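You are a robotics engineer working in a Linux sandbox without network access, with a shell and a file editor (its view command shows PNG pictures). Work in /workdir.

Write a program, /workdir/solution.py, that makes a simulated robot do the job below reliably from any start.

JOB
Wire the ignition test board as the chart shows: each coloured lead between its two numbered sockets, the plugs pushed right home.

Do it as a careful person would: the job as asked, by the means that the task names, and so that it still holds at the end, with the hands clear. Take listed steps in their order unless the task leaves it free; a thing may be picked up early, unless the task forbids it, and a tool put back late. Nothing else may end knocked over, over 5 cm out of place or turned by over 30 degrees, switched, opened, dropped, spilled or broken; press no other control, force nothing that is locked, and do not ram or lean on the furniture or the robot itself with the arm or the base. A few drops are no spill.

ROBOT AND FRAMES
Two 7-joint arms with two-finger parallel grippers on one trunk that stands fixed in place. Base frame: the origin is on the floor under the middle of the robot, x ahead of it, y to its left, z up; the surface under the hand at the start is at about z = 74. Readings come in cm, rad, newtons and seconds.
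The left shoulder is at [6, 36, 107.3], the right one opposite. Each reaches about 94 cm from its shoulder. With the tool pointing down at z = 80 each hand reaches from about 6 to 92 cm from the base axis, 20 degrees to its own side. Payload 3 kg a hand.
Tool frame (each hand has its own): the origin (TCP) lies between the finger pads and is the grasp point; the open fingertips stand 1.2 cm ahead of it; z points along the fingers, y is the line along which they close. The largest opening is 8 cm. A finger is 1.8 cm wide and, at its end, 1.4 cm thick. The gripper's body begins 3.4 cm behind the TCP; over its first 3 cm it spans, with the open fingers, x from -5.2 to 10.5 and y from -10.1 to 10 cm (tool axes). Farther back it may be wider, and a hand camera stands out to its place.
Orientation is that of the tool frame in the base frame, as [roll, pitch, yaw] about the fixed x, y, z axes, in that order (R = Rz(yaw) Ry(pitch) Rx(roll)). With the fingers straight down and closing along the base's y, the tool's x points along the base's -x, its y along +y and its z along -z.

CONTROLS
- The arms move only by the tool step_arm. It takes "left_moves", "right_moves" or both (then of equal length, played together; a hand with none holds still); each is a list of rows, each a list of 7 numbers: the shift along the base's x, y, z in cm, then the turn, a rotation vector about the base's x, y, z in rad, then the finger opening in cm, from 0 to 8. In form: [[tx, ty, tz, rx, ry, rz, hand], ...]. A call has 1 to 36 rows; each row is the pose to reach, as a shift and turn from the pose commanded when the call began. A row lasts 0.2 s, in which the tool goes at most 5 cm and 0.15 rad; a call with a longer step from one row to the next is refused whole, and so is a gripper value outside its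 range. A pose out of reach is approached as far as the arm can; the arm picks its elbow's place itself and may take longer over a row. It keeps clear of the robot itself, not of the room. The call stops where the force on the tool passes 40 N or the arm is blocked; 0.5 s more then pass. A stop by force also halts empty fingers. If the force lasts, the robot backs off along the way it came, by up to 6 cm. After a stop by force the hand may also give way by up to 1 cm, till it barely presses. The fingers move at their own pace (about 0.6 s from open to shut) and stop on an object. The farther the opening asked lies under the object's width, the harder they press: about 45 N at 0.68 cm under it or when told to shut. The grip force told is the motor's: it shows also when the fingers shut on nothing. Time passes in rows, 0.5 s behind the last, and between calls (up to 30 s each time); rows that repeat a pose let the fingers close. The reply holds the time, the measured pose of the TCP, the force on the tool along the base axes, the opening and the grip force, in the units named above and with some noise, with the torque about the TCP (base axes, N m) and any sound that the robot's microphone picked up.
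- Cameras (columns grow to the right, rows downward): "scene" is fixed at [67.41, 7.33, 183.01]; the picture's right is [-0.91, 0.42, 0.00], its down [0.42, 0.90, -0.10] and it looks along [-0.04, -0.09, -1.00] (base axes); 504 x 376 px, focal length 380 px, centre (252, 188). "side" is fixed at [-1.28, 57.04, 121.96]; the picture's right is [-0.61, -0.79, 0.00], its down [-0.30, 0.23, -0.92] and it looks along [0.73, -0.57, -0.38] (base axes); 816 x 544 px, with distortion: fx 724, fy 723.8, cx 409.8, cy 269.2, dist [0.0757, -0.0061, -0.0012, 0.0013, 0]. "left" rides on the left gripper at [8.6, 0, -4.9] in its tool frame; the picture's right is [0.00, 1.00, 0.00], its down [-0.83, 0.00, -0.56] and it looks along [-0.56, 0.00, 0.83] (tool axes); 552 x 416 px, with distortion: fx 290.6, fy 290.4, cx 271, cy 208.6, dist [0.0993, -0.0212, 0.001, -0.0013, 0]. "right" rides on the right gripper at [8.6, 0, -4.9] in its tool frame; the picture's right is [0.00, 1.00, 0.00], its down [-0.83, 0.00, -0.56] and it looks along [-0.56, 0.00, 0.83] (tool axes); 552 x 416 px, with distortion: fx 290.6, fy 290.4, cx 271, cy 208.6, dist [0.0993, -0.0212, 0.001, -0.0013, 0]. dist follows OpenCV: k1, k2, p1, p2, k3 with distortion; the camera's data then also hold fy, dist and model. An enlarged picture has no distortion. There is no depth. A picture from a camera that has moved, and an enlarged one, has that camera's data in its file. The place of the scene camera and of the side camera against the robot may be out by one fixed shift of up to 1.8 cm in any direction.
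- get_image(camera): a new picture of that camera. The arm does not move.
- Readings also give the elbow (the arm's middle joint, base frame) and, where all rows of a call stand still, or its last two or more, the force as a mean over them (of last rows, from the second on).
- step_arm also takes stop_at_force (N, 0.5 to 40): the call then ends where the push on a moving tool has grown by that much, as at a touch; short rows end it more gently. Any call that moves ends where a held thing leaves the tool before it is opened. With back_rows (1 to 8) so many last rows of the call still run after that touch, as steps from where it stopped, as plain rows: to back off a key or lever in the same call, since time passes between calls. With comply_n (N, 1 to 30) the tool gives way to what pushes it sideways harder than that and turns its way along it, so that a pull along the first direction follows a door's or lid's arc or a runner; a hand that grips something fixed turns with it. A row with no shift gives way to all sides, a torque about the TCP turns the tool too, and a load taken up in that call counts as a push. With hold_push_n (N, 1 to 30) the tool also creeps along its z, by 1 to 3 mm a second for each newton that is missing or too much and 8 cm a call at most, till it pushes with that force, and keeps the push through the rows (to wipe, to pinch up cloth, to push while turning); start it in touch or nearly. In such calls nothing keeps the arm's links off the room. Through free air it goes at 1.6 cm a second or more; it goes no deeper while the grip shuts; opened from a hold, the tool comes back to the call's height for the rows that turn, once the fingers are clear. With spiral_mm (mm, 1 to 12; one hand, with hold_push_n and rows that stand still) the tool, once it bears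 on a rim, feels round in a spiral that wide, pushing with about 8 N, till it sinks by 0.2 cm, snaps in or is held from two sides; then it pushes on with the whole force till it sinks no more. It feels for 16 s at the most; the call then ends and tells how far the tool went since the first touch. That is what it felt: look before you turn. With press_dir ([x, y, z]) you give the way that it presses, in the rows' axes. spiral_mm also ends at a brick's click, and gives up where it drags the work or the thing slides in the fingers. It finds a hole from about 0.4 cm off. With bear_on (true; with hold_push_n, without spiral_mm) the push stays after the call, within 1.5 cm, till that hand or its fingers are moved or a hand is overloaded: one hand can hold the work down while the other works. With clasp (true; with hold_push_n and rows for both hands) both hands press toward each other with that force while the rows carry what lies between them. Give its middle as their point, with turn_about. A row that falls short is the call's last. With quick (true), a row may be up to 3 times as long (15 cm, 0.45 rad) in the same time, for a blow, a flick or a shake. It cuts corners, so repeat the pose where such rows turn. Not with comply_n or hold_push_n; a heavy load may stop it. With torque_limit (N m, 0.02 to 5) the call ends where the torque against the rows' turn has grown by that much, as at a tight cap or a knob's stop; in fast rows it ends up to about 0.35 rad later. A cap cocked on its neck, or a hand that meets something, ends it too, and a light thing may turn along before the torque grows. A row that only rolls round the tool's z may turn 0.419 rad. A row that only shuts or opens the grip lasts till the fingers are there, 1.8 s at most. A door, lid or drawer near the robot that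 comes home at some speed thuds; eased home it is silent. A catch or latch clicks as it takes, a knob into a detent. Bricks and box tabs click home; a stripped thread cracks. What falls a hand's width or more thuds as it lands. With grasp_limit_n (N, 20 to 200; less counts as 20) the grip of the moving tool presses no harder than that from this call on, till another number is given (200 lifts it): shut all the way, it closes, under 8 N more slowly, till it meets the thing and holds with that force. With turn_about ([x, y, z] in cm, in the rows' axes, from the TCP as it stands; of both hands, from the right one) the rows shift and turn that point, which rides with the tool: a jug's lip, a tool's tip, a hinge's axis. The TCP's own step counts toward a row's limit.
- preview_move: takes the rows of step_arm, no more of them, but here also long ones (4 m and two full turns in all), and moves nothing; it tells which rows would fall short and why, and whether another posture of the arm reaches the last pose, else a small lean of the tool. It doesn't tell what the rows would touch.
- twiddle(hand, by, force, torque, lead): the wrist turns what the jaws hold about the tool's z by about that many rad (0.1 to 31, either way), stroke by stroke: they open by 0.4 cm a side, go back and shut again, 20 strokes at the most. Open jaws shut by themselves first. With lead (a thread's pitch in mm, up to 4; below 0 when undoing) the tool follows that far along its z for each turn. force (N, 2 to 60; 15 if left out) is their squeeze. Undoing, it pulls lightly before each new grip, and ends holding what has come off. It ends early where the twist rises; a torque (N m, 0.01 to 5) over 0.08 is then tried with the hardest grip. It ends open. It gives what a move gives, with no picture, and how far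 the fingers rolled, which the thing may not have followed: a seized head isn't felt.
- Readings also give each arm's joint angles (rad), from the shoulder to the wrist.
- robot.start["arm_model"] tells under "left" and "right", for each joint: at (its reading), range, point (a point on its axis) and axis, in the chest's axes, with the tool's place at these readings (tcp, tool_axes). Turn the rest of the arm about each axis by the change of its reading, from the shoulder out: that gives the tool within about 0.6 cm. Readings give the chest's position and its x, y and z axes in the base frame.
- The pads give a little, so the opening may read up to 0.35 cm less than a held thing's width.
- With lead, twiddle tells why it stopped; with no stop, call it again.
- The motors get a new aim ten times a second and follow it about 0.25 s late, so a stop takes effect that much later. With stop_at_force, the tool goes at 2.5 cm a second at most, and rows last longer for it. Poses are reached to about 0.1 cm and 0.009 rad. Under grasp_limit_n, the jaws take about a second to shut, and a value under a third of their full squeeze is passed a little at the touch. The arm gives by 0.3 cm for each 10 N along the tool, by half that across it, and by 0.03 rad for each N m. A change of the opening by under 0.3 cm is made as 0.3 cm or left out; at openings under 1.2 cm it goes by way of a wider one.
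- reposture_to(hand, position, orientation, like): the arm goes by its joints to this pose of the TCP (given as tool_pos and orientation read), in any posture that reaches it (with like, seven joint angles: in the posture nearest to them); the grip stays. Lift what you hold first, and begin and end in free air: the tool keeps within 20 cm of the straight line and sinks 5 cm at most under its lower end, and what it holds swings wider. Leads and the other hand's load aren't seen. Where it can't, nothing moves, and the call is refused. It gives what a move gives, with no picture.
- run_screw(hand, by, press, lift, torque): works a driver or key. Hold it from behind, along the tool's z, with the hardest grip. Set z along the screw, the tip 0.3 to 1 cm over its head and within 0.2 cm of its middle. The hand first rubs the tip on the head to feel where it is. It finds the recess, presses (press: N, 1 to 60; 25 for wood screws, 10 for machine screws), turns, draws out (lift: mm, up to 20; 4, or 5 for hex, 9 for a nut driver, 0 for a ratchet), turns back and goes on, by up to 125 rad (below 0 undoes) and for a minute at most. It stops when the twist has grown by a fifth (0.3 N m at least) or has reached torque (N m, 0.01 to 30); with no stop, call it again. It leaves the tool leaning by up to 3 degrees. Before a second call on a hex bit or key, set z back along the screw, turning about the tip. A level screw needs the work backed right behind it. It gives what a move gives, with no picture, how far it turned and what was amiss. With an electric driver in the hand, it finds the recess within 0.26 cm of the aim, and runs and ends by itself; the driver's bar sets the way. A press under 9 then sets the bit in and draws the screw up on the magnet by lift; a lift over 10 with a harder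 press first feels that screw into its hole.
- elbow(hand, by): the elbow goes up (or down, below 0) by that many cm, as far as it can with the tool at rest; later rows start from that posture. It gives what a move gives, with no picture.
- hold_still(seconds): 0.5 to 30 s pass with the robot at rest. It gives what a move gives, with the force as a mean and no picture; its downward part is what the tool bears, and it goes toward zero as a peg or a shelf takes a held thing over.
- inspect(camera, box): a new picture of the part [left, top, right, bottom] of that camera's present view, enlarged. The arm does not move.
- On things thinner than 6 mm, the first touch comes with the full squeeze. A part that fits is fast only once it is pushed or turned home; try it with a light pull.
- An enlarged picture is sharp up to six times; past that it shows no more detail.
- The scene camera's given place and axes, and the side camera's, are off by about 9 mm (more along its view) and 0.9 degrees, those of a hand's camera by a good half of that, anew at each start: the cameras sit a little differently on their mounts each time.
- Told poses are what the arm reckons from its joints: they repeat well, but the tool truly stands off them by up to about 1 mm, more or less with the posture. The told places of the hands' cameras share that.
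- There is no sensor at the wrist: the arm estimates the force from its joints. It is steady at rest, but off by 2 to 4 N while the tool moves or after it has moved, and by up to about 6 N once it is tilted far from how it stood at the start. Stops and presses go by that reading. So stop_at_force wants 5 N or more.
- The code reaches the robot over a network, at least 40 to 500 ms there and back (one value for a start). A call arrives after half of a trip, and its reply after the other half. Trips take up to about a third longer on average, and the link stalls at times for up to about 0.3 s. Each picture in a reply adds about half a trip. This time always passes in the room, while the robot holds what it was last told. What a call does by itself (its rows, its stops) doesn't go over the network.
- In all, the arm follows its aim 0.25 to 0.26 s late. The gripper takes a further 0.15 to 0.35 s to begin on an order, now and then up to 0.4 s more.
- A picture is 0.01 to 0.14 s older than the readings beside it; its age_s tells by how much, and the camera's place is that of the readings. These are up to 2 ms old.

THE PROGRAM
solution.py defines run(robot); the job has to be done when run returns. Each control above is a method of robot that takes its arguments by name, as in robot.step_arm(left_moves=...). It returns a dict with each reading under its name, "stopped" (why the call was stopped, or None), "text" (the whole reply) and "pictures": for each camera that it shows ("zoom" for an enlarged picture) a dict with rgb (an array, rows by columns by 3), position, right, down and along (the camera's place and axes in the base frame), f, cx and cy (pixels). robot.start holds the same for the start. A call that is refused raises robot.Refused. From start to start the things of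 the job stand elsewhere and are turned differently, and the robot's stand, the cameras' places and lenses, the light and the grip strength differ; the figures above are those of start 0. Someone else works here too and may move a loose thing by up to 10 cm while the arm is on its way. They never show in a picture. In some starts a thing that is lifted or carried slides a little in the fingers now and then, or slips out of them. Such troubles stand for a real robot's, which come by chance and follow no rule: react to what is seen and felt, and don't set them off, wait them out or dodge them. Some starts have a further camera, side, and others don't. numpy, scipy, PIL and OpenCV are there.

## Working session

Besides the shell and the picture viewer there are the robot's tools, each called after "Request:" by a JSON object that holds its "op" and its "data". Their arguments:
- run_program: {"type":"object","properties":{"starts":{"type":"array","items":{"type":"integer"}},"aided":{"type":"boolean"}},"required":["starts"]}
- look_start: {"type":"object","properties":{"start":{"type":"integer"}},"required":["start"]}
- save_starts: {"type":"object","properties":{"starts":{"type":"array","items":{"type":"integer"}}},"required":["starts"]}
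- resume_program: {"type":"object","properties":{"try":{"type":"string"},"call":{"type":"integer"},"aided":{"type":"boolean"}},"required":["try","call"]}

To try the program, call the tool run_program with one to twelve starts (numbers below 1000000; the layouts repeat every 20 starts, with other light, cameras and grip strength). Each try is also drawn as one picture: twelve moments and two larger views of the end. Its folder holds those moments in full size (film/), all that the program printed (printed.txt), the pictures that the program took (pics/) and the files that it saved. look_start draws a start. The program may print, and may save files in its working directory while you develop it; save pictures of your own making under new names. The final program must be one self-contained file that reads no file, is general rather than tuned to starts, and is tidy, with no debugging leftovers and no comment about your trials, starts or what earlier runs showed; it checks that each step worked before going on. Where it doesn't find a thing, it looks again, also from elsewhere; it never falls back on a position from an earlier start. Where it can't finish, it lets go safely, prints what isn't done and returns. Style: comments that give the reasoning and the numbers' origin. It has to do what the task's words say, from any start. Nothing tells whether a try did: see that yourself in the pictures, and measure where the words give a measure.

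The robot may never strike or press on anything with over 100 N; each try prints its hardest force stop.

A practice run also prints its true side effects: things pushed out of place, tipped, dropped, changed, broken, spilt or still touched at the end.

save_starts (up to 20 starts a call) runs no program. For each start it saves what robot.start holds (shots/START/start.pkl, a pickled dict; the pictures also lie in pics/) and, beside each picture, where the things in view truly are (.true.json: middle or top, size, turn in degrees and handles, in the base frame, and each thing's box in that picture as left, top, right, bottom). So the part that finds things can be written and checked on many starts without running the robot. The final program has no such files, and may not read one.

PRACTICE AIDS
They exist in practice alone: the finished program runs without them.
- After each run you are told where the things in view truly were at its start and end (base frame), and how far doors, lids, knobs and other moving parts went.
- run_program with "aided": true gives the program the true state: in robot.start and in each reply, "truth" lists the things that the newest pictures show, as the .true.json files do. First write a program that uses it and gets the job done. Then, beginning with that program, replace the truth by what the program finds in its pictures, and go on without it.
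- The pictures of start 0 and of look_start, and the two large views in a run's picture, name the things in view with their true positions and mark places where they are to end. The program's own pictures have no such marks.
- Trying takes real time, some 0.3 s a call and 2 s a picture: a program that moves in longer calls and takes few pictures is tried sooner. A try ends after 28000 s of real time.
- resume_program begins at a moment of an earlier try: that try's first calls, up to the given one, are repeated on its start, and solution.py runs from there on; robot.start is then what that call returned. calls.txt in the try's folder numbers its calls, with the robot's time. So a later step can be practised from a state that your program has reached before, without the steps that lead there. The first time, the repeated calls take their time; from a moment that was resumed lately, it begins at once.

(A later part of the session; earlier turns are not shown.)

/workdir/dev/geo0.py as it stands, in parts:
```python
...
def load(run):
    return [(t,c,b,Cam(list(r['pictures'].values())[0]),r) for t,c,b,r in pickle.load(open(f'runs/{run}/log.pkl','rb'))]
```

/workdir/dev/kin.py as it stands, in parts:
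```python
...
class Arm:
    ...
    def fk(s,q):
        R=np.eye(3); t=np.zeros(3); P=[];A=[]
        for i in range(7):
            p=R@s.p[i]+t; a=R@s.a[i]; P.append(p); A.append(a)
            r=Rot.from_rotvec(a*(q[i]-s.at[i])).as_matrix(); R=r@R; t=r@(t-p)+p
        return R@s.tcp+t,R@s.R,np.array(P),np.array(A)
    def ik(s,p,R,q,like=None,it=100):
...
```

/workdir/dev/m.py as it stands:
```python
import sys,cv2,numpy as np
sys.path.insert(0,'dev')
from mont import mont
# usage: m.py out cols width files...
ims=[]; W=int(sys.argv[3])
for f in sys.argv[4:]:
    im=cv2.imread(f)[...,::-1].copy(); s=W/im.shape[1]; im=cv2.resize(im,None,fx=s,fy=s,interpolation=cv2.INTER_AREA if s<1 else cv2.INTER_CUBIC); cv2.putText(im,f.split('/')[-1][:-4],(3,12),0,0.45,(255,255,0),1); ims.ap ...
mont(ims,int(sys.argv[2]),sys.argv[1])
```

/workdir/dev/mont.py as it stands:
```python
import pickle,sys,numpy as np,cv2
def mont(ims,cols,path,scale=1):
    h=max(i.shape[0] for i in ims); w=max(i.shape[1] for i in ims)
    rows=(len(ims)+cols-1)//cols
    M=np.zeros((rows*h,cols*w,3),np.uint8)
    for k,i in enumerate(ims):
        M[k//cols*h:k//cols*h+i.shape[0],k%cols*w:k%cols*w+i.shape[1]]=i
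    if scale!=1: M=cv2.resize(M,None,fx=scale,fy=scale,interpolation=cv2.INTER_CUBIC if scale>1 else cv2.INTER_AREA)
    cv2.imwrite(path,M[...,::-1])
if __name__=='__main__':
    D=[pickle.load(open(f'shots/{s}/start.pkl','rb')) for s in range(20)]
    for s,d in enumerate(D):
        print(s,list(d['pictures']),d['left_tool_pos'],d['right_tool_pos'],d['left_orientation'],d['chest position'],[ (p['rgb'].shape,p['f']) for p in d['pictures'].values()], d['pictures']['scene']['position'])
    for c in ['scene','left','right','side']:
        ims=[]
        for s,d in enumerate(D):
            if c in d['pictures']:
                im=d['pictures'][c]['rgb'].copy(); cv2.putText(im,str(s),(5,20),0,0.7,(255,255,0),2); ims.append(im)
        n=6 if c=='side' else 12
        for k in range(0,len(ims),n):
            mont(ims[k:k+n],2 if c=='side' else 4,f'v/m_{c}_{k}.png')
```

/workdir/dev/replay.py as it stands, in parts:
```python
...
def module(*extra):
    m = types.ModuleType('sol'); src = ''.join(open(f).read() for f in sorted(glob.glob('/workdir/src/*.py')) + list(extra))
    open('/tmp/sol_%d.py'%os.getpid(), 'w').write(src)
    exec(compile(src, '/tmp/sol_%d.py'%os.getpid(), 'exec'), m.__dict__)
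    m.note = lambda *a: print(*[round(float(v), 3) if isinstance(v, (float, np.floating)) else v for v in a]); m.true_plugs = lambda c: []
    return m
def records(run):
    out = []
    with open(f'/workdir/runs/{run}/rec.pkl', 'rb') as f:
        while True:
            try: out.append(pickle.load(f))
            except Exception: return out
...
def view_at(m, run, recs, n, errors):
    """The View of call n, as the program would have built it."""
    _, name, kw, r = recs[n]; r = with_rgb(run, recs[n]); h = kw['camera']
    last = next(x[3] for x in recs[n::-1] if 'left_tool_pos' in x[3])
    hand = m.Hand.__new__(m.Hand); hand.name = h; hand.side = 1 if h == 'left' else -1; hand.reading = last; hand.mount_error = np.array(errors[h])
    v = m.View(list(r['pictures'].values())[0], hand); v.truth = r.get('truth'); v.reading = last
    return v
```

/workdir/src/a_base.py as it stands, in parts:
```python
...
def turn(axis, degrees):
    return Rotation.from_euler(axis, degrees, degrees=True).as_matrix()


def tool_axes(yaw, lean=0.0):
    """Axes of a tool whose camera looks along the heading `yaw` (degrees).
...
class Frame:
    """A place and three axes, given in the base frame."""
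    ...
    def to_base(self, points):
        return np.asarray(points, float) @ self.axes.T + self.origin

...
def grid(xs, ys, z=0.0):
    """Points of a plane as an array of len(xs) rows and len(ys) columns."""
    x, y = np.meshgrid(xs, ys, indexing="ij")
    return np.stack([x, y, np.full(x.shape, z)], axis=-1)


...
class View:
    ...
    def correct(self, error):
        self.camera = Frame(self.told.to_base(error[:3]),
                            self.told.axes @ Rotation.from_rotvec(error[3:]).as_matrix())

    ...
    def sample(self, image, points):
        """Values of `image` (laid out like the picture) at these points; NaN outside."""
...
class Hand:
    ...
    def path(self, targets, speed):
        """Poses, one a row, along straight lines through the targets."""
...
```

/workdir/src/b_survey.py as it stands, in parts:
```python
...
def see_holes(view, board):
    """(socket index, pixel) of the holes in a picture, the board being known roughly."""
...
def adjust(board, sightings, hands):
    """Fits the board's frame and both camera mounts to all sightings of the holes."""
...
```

View /workdir/v/a.png

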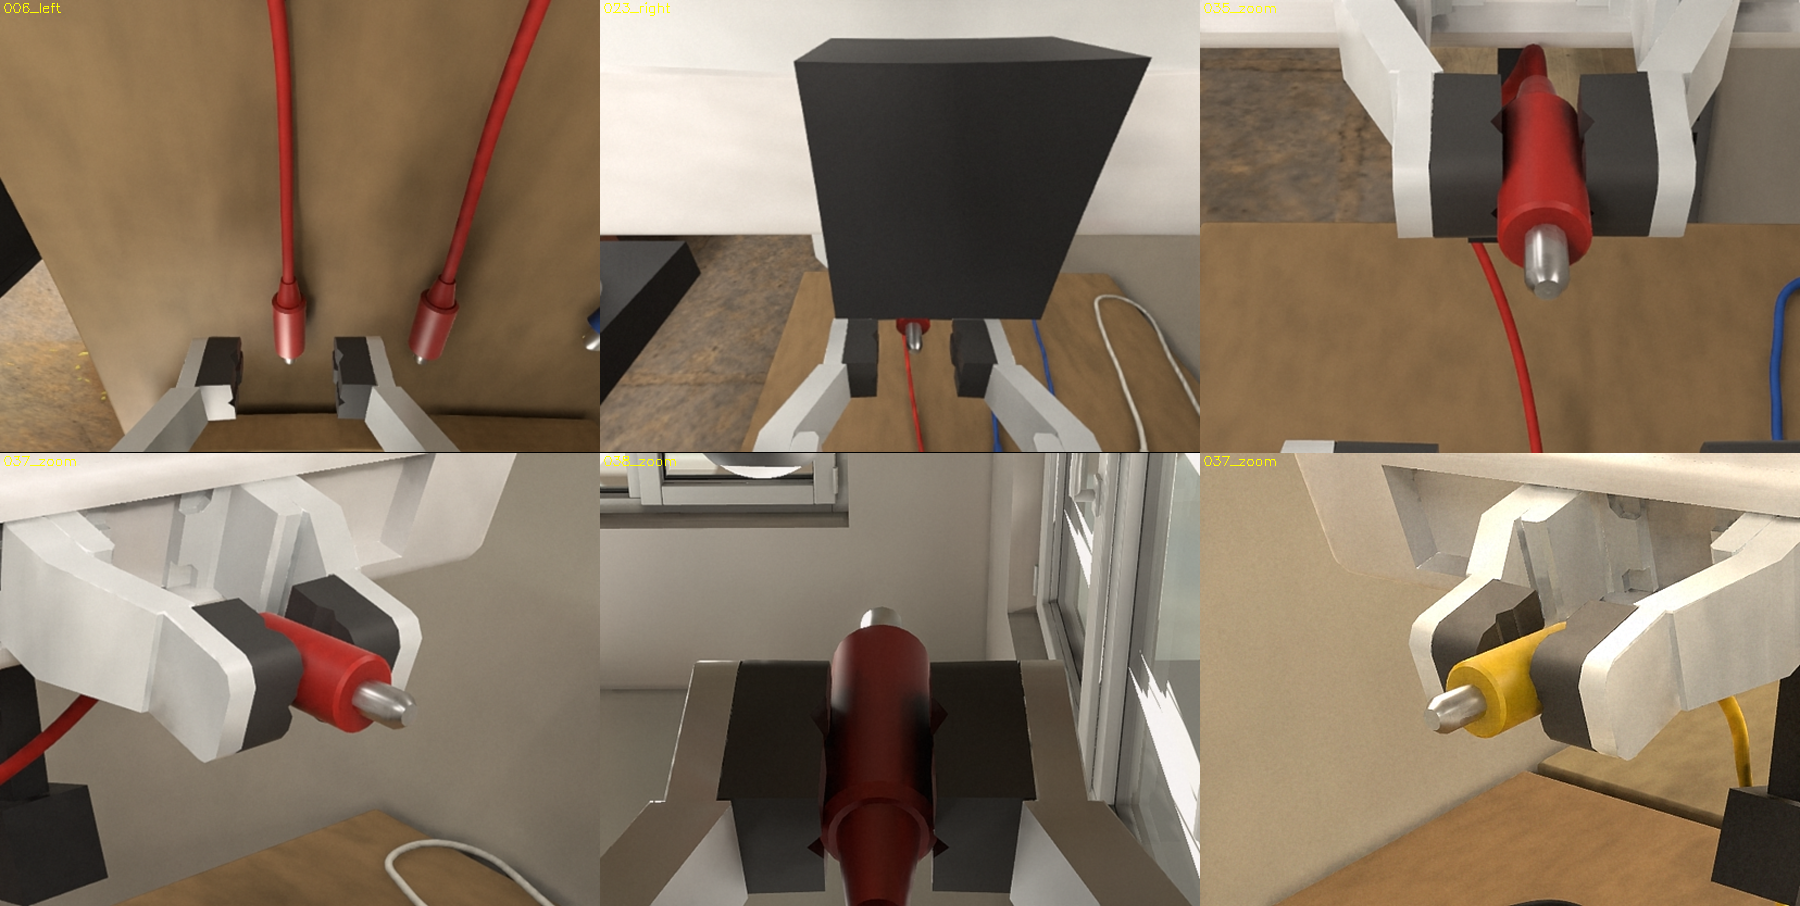

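```bash
cd /workdir && ls runs/009_start122/pics/*.png | xargs -n1 basename | tr '\n' ' '; python3 dev/m.py v/a.png 3 600 $(ls runs/009_start122/pics/*.png | sed -n '11,19p')
```

```text
000_left.png 000_right.png 000_scene.png 000_side.png 004_left.png 006_left.png 013_zoom.png 016_zoom.png 018_zoom.png 022_side.png 023_right.png 031_left.png 032_side.png 037_left.png 038_side.png 043_zoom.png 046_zoom.png 047_zoom.png 053_left.png 054_side.png 059_left.png 069_left.png 074_left.png 079_left.png 084_left.png 088_left.png 093_left.png 094_side.png 
```

View /workdir/v/a.png

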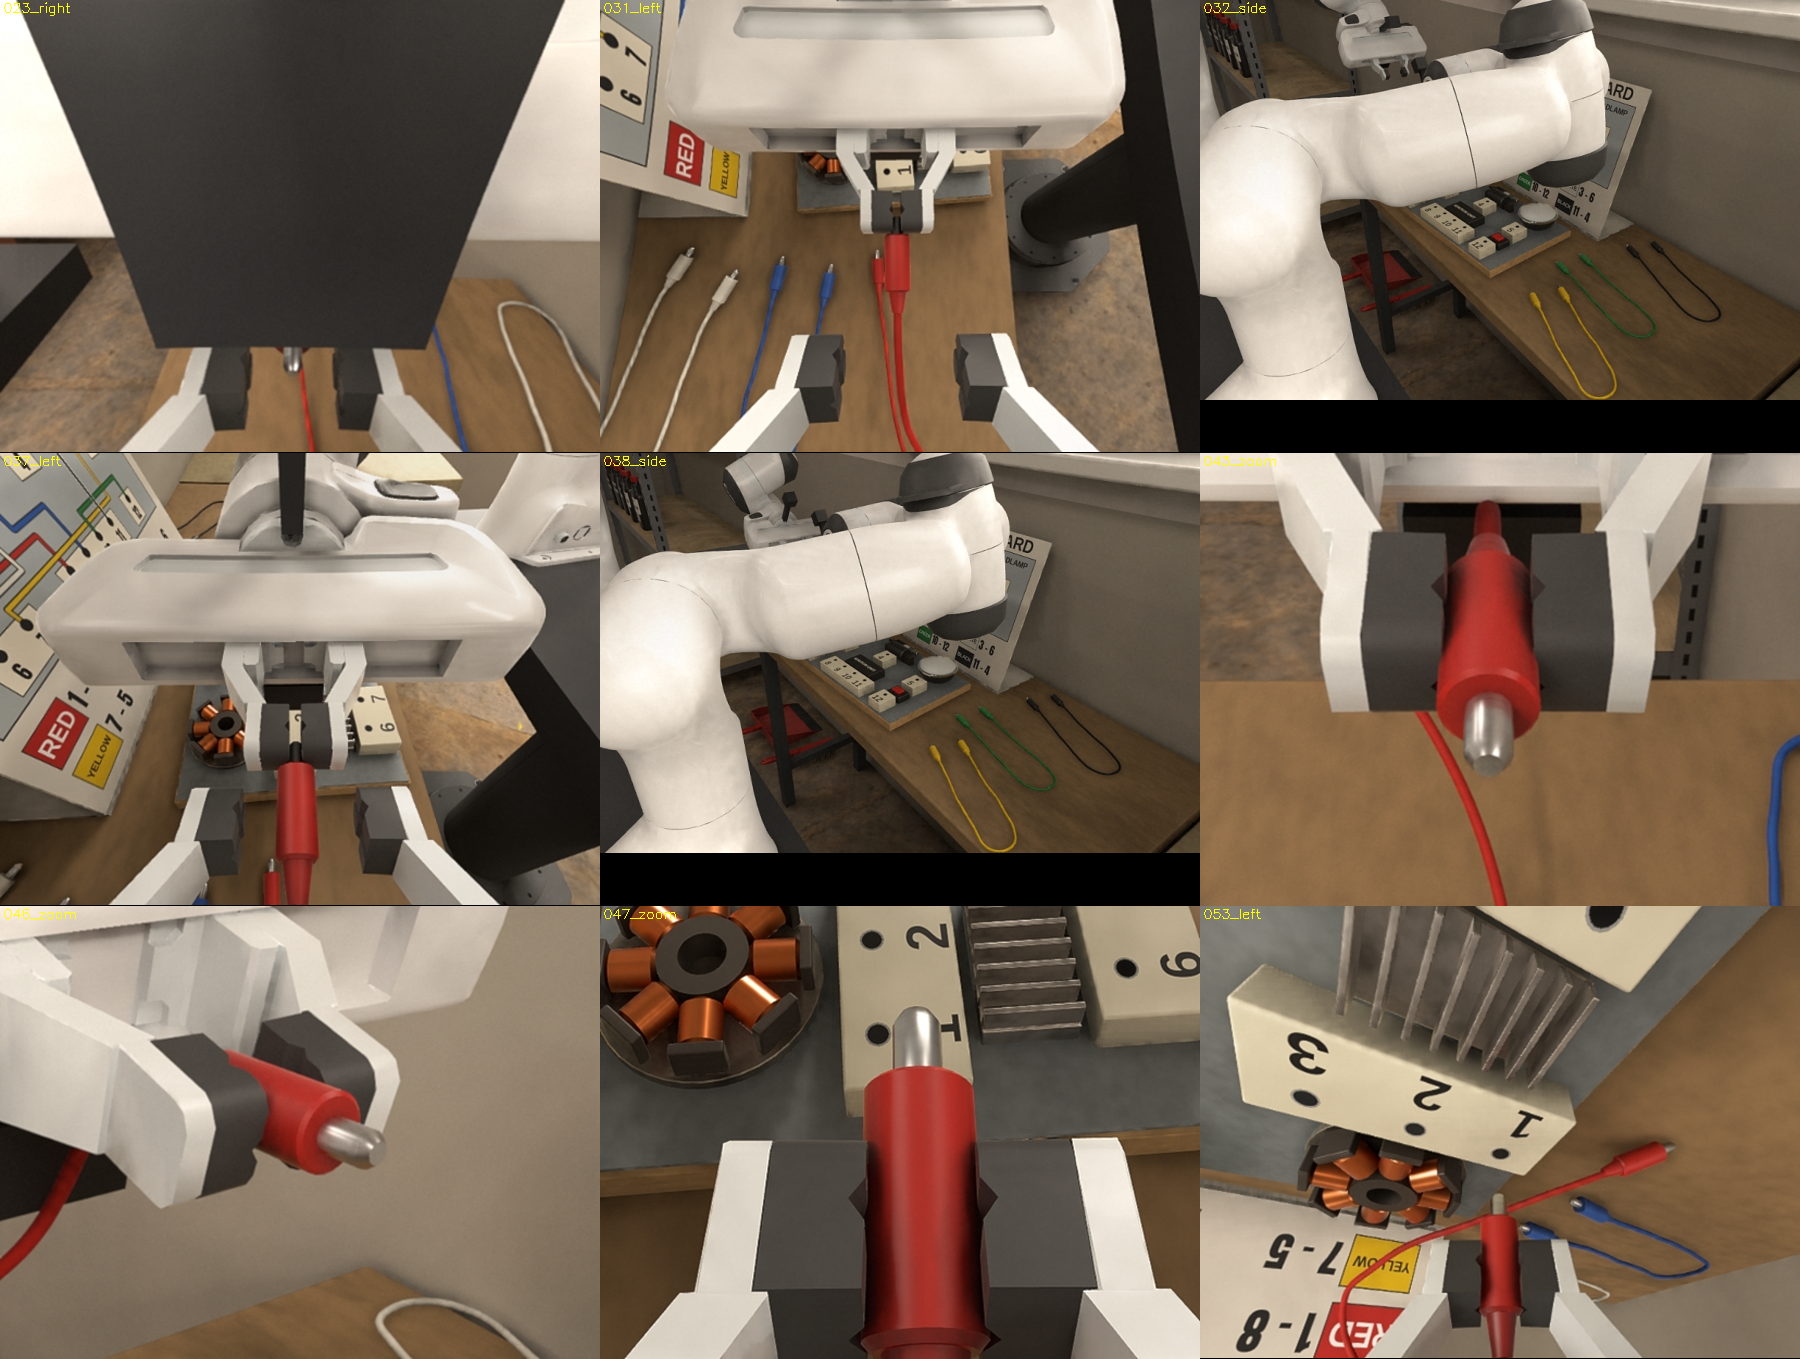

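```bash
cd /workdir && cat > dev/t7.py <<'EOF'
import sys; sys.path.insert(0,'dev')
from replay import *
from kin import *
m=module()
arms={h:Arm(h) for h in('left','right')}
print(arms['left'].rng.T, arms['right'].rng.T)
def follow(arm,q,frames):
    worst=9; 
    for f in frames:
        p0,R0,_,_=arm.fk(q); spin=Rot.from_matrix(f.axes@R0.T).as_rotvec(); n=int(max(np.linalg.norm(f.origin-p0)/4,np.linalg.norm(spin)/.13))+1
        for k in range(1,n+1):
            q,e=arm.ik(p0+(f.origin-p0)*k/n,Rot.from_rotvec(spin*k/n).as_matrix()@R0,q)
            mg=np.minimum(q-arm.rng[:,0],arm.rng[:,1]-q)
            if mg.min()<worst: worst=mg.min(); j=mg.argmin()+1
    return q,round(worst,2),j,round(e,3)
for side,B in((1,'right'),(-1,'left')):
  for vx in (42,55):
    for by in(-15,8):
        V=np.array([vx,by+25*side,96.]); d=np.array([0,-side,0.])
        for roll in(0,90,-90):
            arm=arms[B]; q=arm.at.copy()
            RB=m.tool_axes(-90*side,-90); 
            fr=[m.Frame((38,-40*side,104),m.tool_axes(0)),m.Frame(V+18*d,RB@m.turn('z',roll)),m.Frame(V,RB@m.turn('z',roll))]
            q,w,j,e=follow(arm,q,fr); print(B,vx,by,roll,'cam',(RB@m.turn('z',roll))[:,0].round(0),q,w,j,e,arm.fk(q)[2][3].round(0))
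EOF
python3 dev/t7.py
```

```text
[[-2.862 -1.728 -2.862  0.105 -2.862 -0.576 -3.648]
 [ 2.862  1.728  2.862  3.037  2.862  3.124  2.077]] [[-2.862 -1.728 -2.862  0.105 -2.862 -0.576 -3.648]
 [ 2.862  1.728  2.862  3.037  2.862  3.124  2.077]]
right 42 -15 0 cam [-0.  0.  1.] [0.493 0.304 0.165 2.384 2.155 1.263 0.348] 0.25 4 0.0 [ 21. -27. 135.]
right 42 -15 90 cam [1. 0. 0.] [ 2.523 -1.728 -1.867  2.014 -2.542 -0.192 -0.951] 0.0 4 0.084 [ 36. -47. 100.]
right 42 -15 -90 cam [-1. -0.  0.] [ 1.021  0.316 -0.366  2.399  2.227  1.38  -1.151] 0.21 4 0.0 [ 17. -23. 135.]
right 42 8 0 cam [-0.  0.  1.] [0.722 0.704 0.311 1.714 2.323 0.875 0.36 ] 0.25 4 0.0 [ 24. -17. 126.]
right 42 8 90 cam [1. 0. 0.] [ 0.081  1.728  1.317  1.656 -1.021 -0.314 -2.293] 0.0 4 0.024 [ 36. -26. 100.]
right 42 8 -90 cam [-1. -0.  0.] [ 1.059  0.674 -0.087  1.741  2.437  1.006 -1.079] 0.21 4 0.0 [ 19. -14. 127.]
right 55 -15 0 cam [-0.  0.  1.] [0.363 0.525 0.168 2.021 1.964 1.228 0.511] 0.25 4 0.0 [ 27. -27. 131.]
right 55 -15 90 cam [1. 0. 0.] [ 2.49  -1.728 -1.701  2.133  0.106  0.08  -3.451] 0.0 4 0.001 [ 36. -48. 101.]
right 55 -15 -90 cam [-1. -0.  0.] [ 0.686  0.524 -0.184  2.034  2.062  1.355 -1.009] 0.25 4 0.0 [ 25. -23. 131.]
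right 55 8 0 cam [-0.  0.  1.] [0.639 0.928 0.293 1.331 2.028 0.835 0.623] 0.25 4 0.0 [ 29. -16. 120.]
right 55 8 90 cam [1. 0. 0.] [ 0.075  1.724  1.56   1.427  0.313  0.072 -3.605] 0.0 4 0.0 [ 37. -25. 102.]
right 55 8 -90 cam [-1. -0.  0.] [ 0.842  0.9   -0.005  1.351  2.184  0.956 -0.878] 0.25 4 0.0 [ 26. -14. 120.]
left 42 -15 0 cam [-0. -0.  1.] [0.85  0.868 0.275 1.411 2.315 0.753 0.428] 0.25 4 0.0 [ 24.  13. 122.]
left 42 -15 90 cam [-1.  0.  0.] [ 1.134  0.843 -0.11   1.442  2.461  0.883 -1.002] 0.21 4 0.0 [ 19.  10. 122.]
left 42 -15 -90 cam [ 1. -0.  0.] [ 0.28   1.728  1.518  1.455 -0.698 -0.202 -2.718] 0.0 4 0.28 [ 34.  19. 102.]
left 42 8 0 cam [-0. -0.  1.] [0.627 0.397 0.156 2.224 2.253 1.173 0.358] 0.25 4 0.0 [ 21.  23. 133.]
left 42 8 90 cam [-1.  0.  0.] [ 1.163  0.418 -0.393  2.245  2.351  1.314 -1.104] 0.2 4 0.0 [ 17.  19. 133.]
left 42 8 -90 cam [ 1. -0.  0.] [ 2.732 -1.728 -1.738  1.817 -2.862 -0.151 -0.602] 0.0 4 0.147 [ 38.  41. 101.]
left 55 -15 0 cam [-0. -0.  1.] [0.801 1.149 0.231 0.926 1.968 0.723 0.794] 0.25 4 0.0 [ 27.  12. 113.]
left 55 -15 90 cam [-1.  0.  0.] [ 0.942  1.132 -0.052  0.946  2.167  0.82  -0.725] 0.25 4 0.0 [ 25.  10. 113.]
left 55 -15 -90 cam [ 1. -0.  0.] [ 0.371  1.706  1.57   1.021  0.269  0.188 -3.532] 0.0 4 0.0 [ 32.  17. 103.]
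left 55 8 0 cam [-0. -0.  1.] [0.491 0.61  0.158 1.87  2.041 1.14  0.534] 0.25 4 0.0 [ 27.  23. 129.]
left 55 8 90 cam [-1.  0.  0.] [ 0.813  0.611 -0.208  1.887  2.161  1.278 -0.967] 0.25 4 0.0 [ 24.  19. 129.]
left 55 8 -90 cam [ 1. -0.  0.] [ 2.702 -1.728 -1.654  1.971  0.243  0.035 -3.564] 0.0 4 0.002 [ 38.  42. 102.]
```

```bash
cd /workdir && python3 dev/m.py v/a.png 3 640 runs/010_start205/pics/03[678]*.png $(ls runs/010_start219/pics/*.png | tail -7 | head -3); grep -h "chart" shots/{0,1,4,5,7}/pics/*scene*.true.json | head -3 | cut -c1-300; python3 - <<'EOF'
import json,glob
d=json.load(open(glob.glob('/workdir/shots/5/pics/*scene*.true.json')[0])); 
L=d if isinstance(d,list) else d.get('things',d)
print([t['name'] for t in L]); print(L[0])
EOF
```

```text
['red lead', 'red plug', 'red plug', 'blue lead', 'blue plug', 'blue plug', 'white lead', 'white plug', 'white plug', 'yellow lead', 'yellow plug', 'yellow plug', 'green lead', 'green plug', 'green plug', 'black lead']
{'name': 'red lead', 'centre': [41.1, 45.6, 74.3], 'corners': [[44.5, 36.5, 74.6], [42.5, 53.0, 74.2], [38.3, 52.3, 74.2], [39.3, 36.1, 74.6]], 'top_z': 74.6, 'box': [350, 65, 414, 112]}
```

View /workdir/v/a.png

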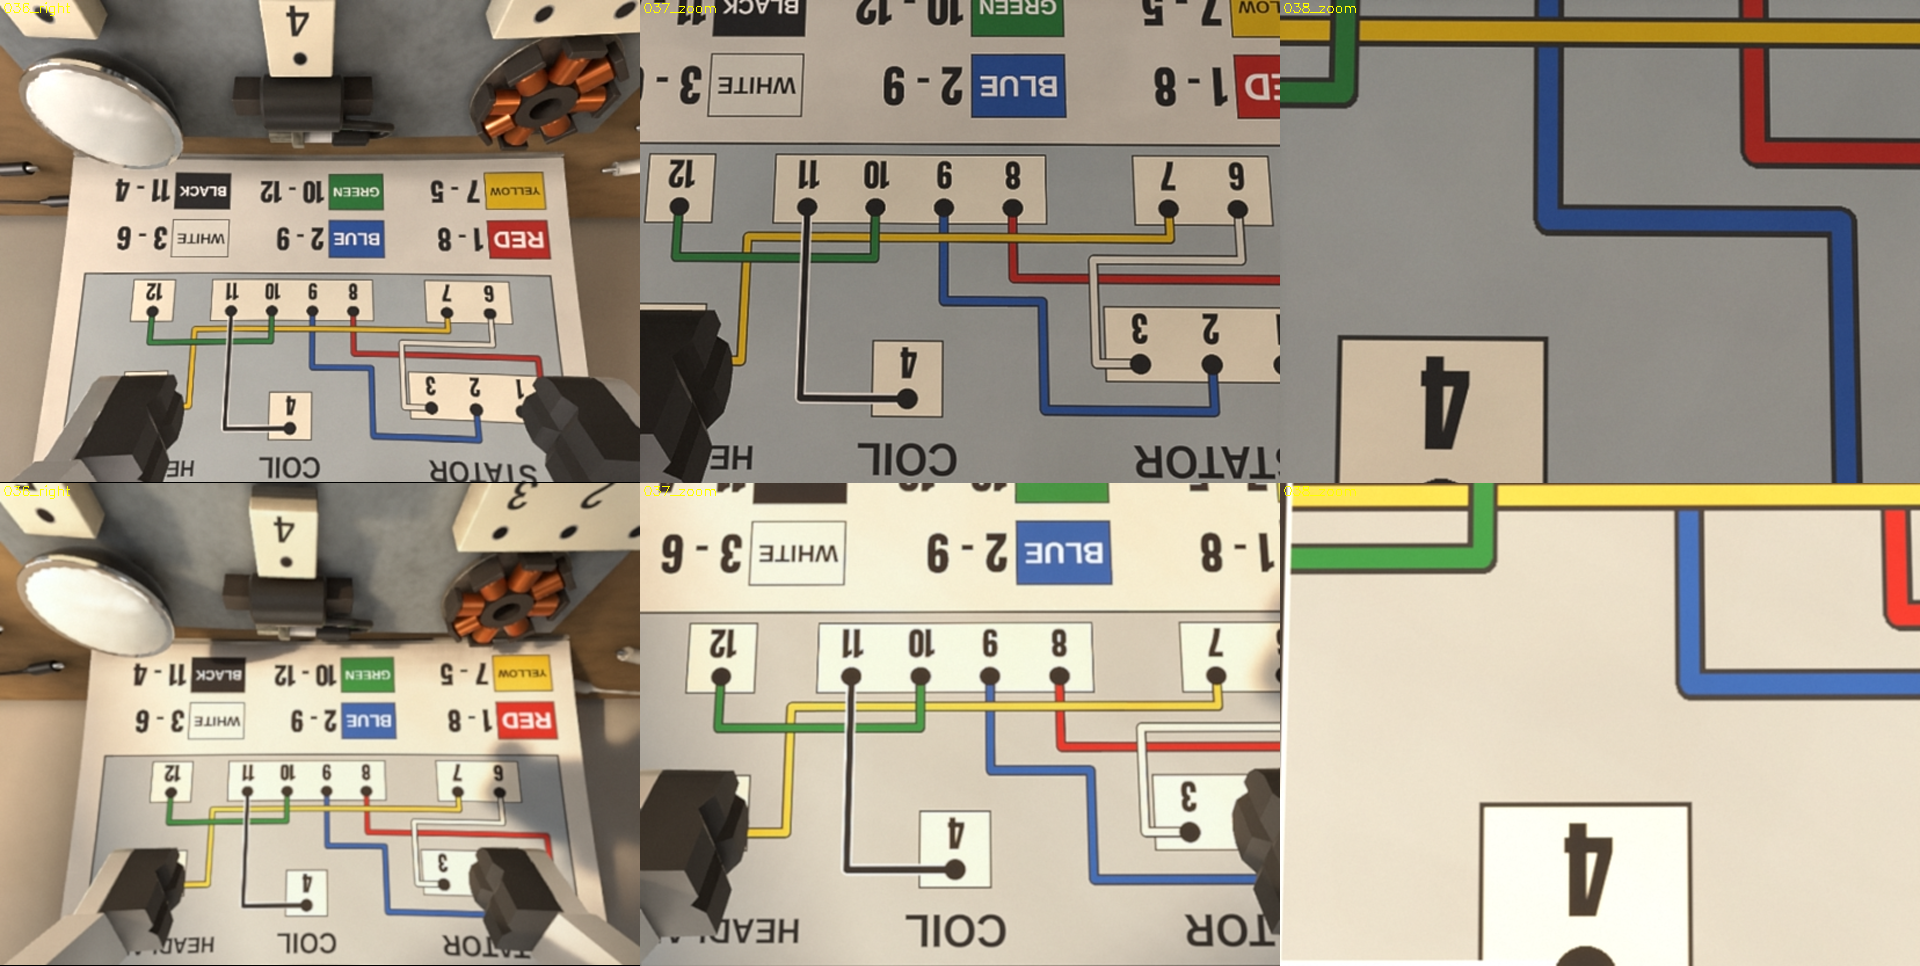

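```bash
cd /workdir && cat > dev/t8.py <<'EOF'
import sys; sys.path.insert(0,'dev')
from replay import *
import json
m=module()
def recal(run):
    f=f'runs/{run}/cal2.pkl'
    if os.path.exists(f): return pickle.load(open(f,'rb'))
    recs=records(run); o,ax,err=pickle.load(open(f'runs/{run}/cal.pkl','rb')); board=m.Frame(o,ax)
    ns=[r[0] for r in recs if r[1]=='get_image'][1:11]
    views=[view_at(m,run,recs,n,{'left':np.zeros(6),'right':np.zeros(6)}) for n in ns]
    hands=[views[0].hand,views[-1].hand]
    for v in views: v.hand=hands[0] if v.hand.name=='left' else hands[1]
    for it in range(2):
        s=[]
        for v in views:
            v.correct(v.hand.mount_error); seen=m.see_holes(v,board)
            if len(seen)>=3: s.append((v,seen))
        board,e=m.adjust(board,s,hands)
    cream={}
    for h in hands:
        c=np.vstack([v.sample(v.rgb,board.to_base(m.HOLES+(0.8,0.8,0))) for v in views if v.hand is h]); c=c[c.max(1)<250]; cream[h.name]=np.nanmedian(c,axis=0)
    out=(board.origin,board.axes,{h.name:h.mount_error for h in hands},cream); pickle.dump(out,open(f,'wb')); return out
def truth(run):
    k=int(run.split('start')[1])%20; T=[]
    for f in glob.glob(f'shots/{k}/pics/*.true.json'):
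        d=json.load(open(f)); L=d if isinstance(d,list) else d['things']
        for t in L:
            if 'plug' in t['name'] and not any(t['name']==u['name'] and t['centre']==u['centre'] for u in T): T.append(t)
    return T
def uv(c):
    l=np.log(c+8); return np.array([l[...,0]-l[...,1],l[...,1]-l[...,2],l.mean(-1)]).T
if __name__=='__main__':
  for run in sorted(os.listdir('runs')):
    if not run.startswith('010'): continue
    o,ax,err,cream=recal(run); board=m.Frame(o,ax); recs=records(run); ns=[r[0] for r in recs if r[1]=='get_image']; T=truth(run)
    for n in (ns[-4],ns[-2]):
        v=view_at(m,run,recs,n,err); sd=v.hand.side
        tab=np.nanmedian(v.sample(v.rgb,board.to_base(m.grid(np.arange(0,30.),sd*np.arange(22,45.),-4))).reshape(-1,3),axis=0)
        s=f'{run[-3:]} {v.hand.name[0]} tab-cream {(uv(tab)-uv(cream[v.hand.name])).round(2)}'
        for c in (('red','blue','white') if sd>0 else ('yellow','green')):
            P=np.array([t['centre'] for t in T if t['name']==c+' plug']); 
            if len(P): s+=f' {c} {(np.nanmean(uv(v.sample(cv2.blur(v.rgb,(5,5)),P)),axis=0)-uv(tab)).round(2)}'
        print(s)
EOF
python3 dev/t8.py 2>&1 | grep -v Warn
```

```text
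200 l tab-cream [ 0.17  0.17 -0.64] red [ 0.76 -0.21 -0.11] blue [-0.52 -0.79  0.03] white [-0.19 -0.25  0.59]
200 r tab-cream [ 0.16  0.23 -0.74] yellow [-0.02  1.    0.31] green [-0.82  0.18 -0.12]
201 l tab-cream [ 0.17  0.18 -0.78] red [ 0.72 -0.22 -0.08] blue [-0.58 -0.84 -0.03] white [-0.2  -0.26  0.73]
201 r tab-cream [ 0.15  0.22 -0.8 ] yellow [0.03 1.07 0.08] green [-0.9   0.25 -0.19]
204 l tab-cream [ 0.17  0.18 -0.51] red [ 0.78 -0.22 -0.21] blue [-0.55 -0.79  0.02] white [-0.2  -0.24  0.59]
204 r tab-cream [ 0.14  0.21 -0.67] yellow [0.01 0.85 0.27] green [-0.8   0.18 -0.12]
205 l tab-cream [ 0.18  0.19 -0.64] red [ 0.75 -0.24  0.07] blue [-0.56 -0.81  0.03] white [-0.21 -0.24  0.73]
205 r tab-cream [ 0.16  0.2  -0.69] yellow [-0.02  0.99  0.23] green [-0.95  0.26 -0.22]
207 l tab-cream [ 0.16  0.18 -0.97] red [ 0.7  -0.22  0.17] blue [-0.42 -0.72  0.29] white [-0.2  -0.25  0.49]
207 r tab-cream [ 0.16  0.24 -0.71] yellow [-0.07  0.77  0.43] green [-0.93  0.25 -0.17]
208 l tab-cream [ 0.17  0.18 -0.81] red [ 0.77 -0.21  0.05] blue [-0.54 -0.8  -0.04] white [-0.18 -0.23  0.67]
208 r tab-cream [ 0.17  0.23 -0.67] yellow [-0.09  0.64  0.43] green [-0.91  0.23 -0.1 ]
210 l tab-cream [ 0.17  0.18 -0.94] red [ 0.68 -0.23  0.15] blue [-0.48 -0.76  0.16] white [-0.18 -0.24  0.8 ]
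210 r tab-cream [ 0.18  0.23 -0.67] yellow [-0.08  0.77  0.36] green [-0.88  0.21 -0.04]
214 l tab-cream [ 0.19  0.18 -0.8 ] red [ 0.74 -0.22  0.05] blue [-0.53 -0.76  0.11] white [-0.2  -0.23  0.69]
214 r tab-cream [ 0.16  0.23 -0.62] yellow [-0.1   0.61  0.34] green [-0.86  0.22 -0.1 ]
215 l tab-cream [ 0.19  0.16 -0.77] red [ 0.67 -0.2   0.17] blue [-0.58 -0.8  -0.09] white [-0.2  -0.23  0.44]
215 r tab-cream [ 0.17  0.24 -0.74] yellow [-0.07  0.65  0.43] green [-0.9   0.22 -0.04]
217 l tab-cream [ 0.17  0.16 -0.86] red [ 0.72 -0.2   0.07] blue [-0.5  -0.77  0.03] white [-0.19 -0.23  0.6 ]
217 r tab-cream [ 0.15  0.22 -0.68] yellow [-0.04  0.68  0.37] green [-0.84  0.2  -0.06]
218 l tab-cream [ 0.18  0.19 -0.72] red [ 0.77 -0.22 -0.13] blue [-0.54 -0.8   0.02] white [-0.2  -0.26  0.71]
218 r tab-cream [ 0.16  0.23 -0.58] yellow [-0.07  0.84  0.23] green [-0.87  0.22 -0.23]
219 l tab-cream [ 0.16  0.17 -0.65] red [ 0.64 -0.22  0.11] blue [-0.52 -0.79  0.04] white [-0.18 -0.24  0.56]
219 r tab-cream [ 0.18  0.23 -0.6 ] yellow [-0.15  0.42  0.46] green [-0.89  0.25 -0.09]
```

```bash
cd /workdir && cut -c1-210 runs/009_start2/my.txt | tail -14; cut -c1-260 runs/009_start122/my.txt | tail -12; python3 - <<'EOF'
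import sys; sys.path.insert(0,'dev')
from replay import *
r=records('010_start205'); print(r[5][3]['text'][:900])
EOF
```

```text
A 1.09
post [([47.2, 19.6, 94.0], -176.0, 90), ([48.9, 19.1, 74.6], 2.0, 90)]
hover [([47.9, 9.0, 81.9], -63.0, 1), ([47.6, 18.1, 75.0], 75.0, 68)] [47.9    9.117 82.15 ]
  !! left [48.3  9.1 79.2] [] stopped in row 7 (left hand): the force on the tool changed by as much as was asked; the commanded p
(0.35, 0) tip [ 0.53 -0.08 -0.03] [-0.3, -1.1, 1.4] False [([48.4, 9.0, 80.1], -65.0, 8)] [47.9    9.117]
  !! left [48.2  9.1 79.2] [] stopped in row 8 (left hand): the force on the tool changed by as much as was asked; the commanded p
(0.25, 0) tip [ 0.12 -0.2  -0.39] [-0.7, -3.2, 3.7] False [([48.0, 8.9, 79.7], -66.0, 8)] [47.9    9.117]
  !! left [48.1  9.1 79.2] [] stopped in row 8 (left hand): the force on the tool changed by as much as was asked; the commanded p
(0.15, 0) tip [ 0.14 -0.21 -0.42] [0.6, -3.7, 1.0] False [([48.0, 8.9, 79.7], -68.0, 8)] [47.9    9.117]
  !! left [47.9  9.1 79.2] [] stopped in row 7 (left hand): the force on the tool changed by as much as was asked; the commanded p
(0, 0) tip [ 0.08 -0.11 -0.49] [0.5, -0.9, 2.4] False [([47.9, 9.0, 79.7], -70.0, 6)] [47.9    9.117]
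  !! left [47.9  9.1 79.2] [] stopped in row 8 (left hand): the force on the tool changed by as much as was asked; the commanded p
final tip [ 0.   -0.04 -0.59] [0.0, 1.3, 2.5] False [([47.9, 9.1, 79.5], -70.0, 4)] [47.9    9.117]
end [([47.9, 9.1, 79.5], -70.0, 3), ([53.0, 19.0, 74.6], 88.0, 90)]
(0.2, 0.2) tip [ 0.13  0.17 -0.92] [-0.8, 0.4, 1.0] True [([47.9, 9.2, 79.2], -148.0, 4)] [47.9    9.117]
  pull 0.0 0.5 False  pull 0.84 1.0 True  pull 0.72 2.2 False  pull 0.95 -0.6 False  pull 1.19 0.2 False  pull 1.56 0.4 False  pull 1.7 0.6 False  pull 1.98 -0.3 False
pulled tip [0.13 0.14 1.06] [-0.3, -0.8, -0.3] False [([47.9, 9.2, 81.2], -148.0, 4)] [47.9    9.117]
  !! left [47.6  8.9 79.2] [] stopped in row 6 (left hand): the force on the tool changed by as much as was asked; the commanded p
(-0.2, -0.2) tip [-0.21 -0.24 -0.01] [0.0, -0.1, -0.5] False [([47.6, 8.8, 80.1], -149.0, 4)] [47.9    9.117]
  !! left [48.   8.9 79.2] [] stopped in row 6 (left hand): the force on the tool changed by as much as was asked; the commanded p
(0.15, -0.15) tip [ 0.08 -0.16 -0.02] [-1.0, -0.4, 1.0] False [([47.9, 8.9, 80.1], -149.0, 4)] [47.9    9.117]
  !! left [47.8  9.1 79.2] [] stopped in row 6 (left hand): the force on the tool changed by as much as was asked; the commanded p
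(0, 0) tip [ 0.08  0.   -0.1 ] [0.8, 1.7, 2.6] False [([47.9, 9.0, 80.0], -149.0, 4)] [47.9    9.117]
  !! left [47.8  9.1 79.2] [] stopped in row 7 (left hand): the force on the tool changed by as much as was asked; the commanded p
final tip [-0.03 -0.08 -0.03] [-0.7, -0.6, 0.2] False [([47.8, 9.0, 80.1], -148.0, 5)] [47.9    9.117]
end [([45.8, 9.6, 78.5], 150.0, 89), ([43.6, 22.2, 74.6], -127.0, 90)]
t: 13.3
left_tool_pos: [45.78, 7.02, 97.91]
left_orientation: [-3.142, -0.49, 3.138]
left_contact_force: [-3.2, -1.5, 4.2]
left_wrist_torque: [0.15, -0.42, 0.08]
left_width: 8.0
left_grasp_force: 0.0
left_joint angles: [0.185, 0.199, 0.37, 2.042, 0.185, 1.339, 0.476]
left_elbow: [18.99, 30.5, 136.72]
right_tool_pos: [38.09, -39.99, 104.02]
right_orientation: [3.142, 0.0, -3.141]
right_contact_force: [-0.5, 0.0, -0.4]
right_wrist_torque: [0.02, -0.14, 0.0]
right_width: 8.0
right_grasp_force: 0.2
right_joint angles: [0.152, -0.716, -0.271, 2.786, -0.202, 1.061, 0.045]
right_elbow: [-8.21, -40.4, 136.4]
left joints allow a turn about the tool's z of: [4.189, -1.571]
chest position: [0.01, -0.01, 107.28]
chest axes: [[1.0, 0.0, 0.0], [0.0, 1.0, 0.0], [0.0, 0.0, 1.0]]
```

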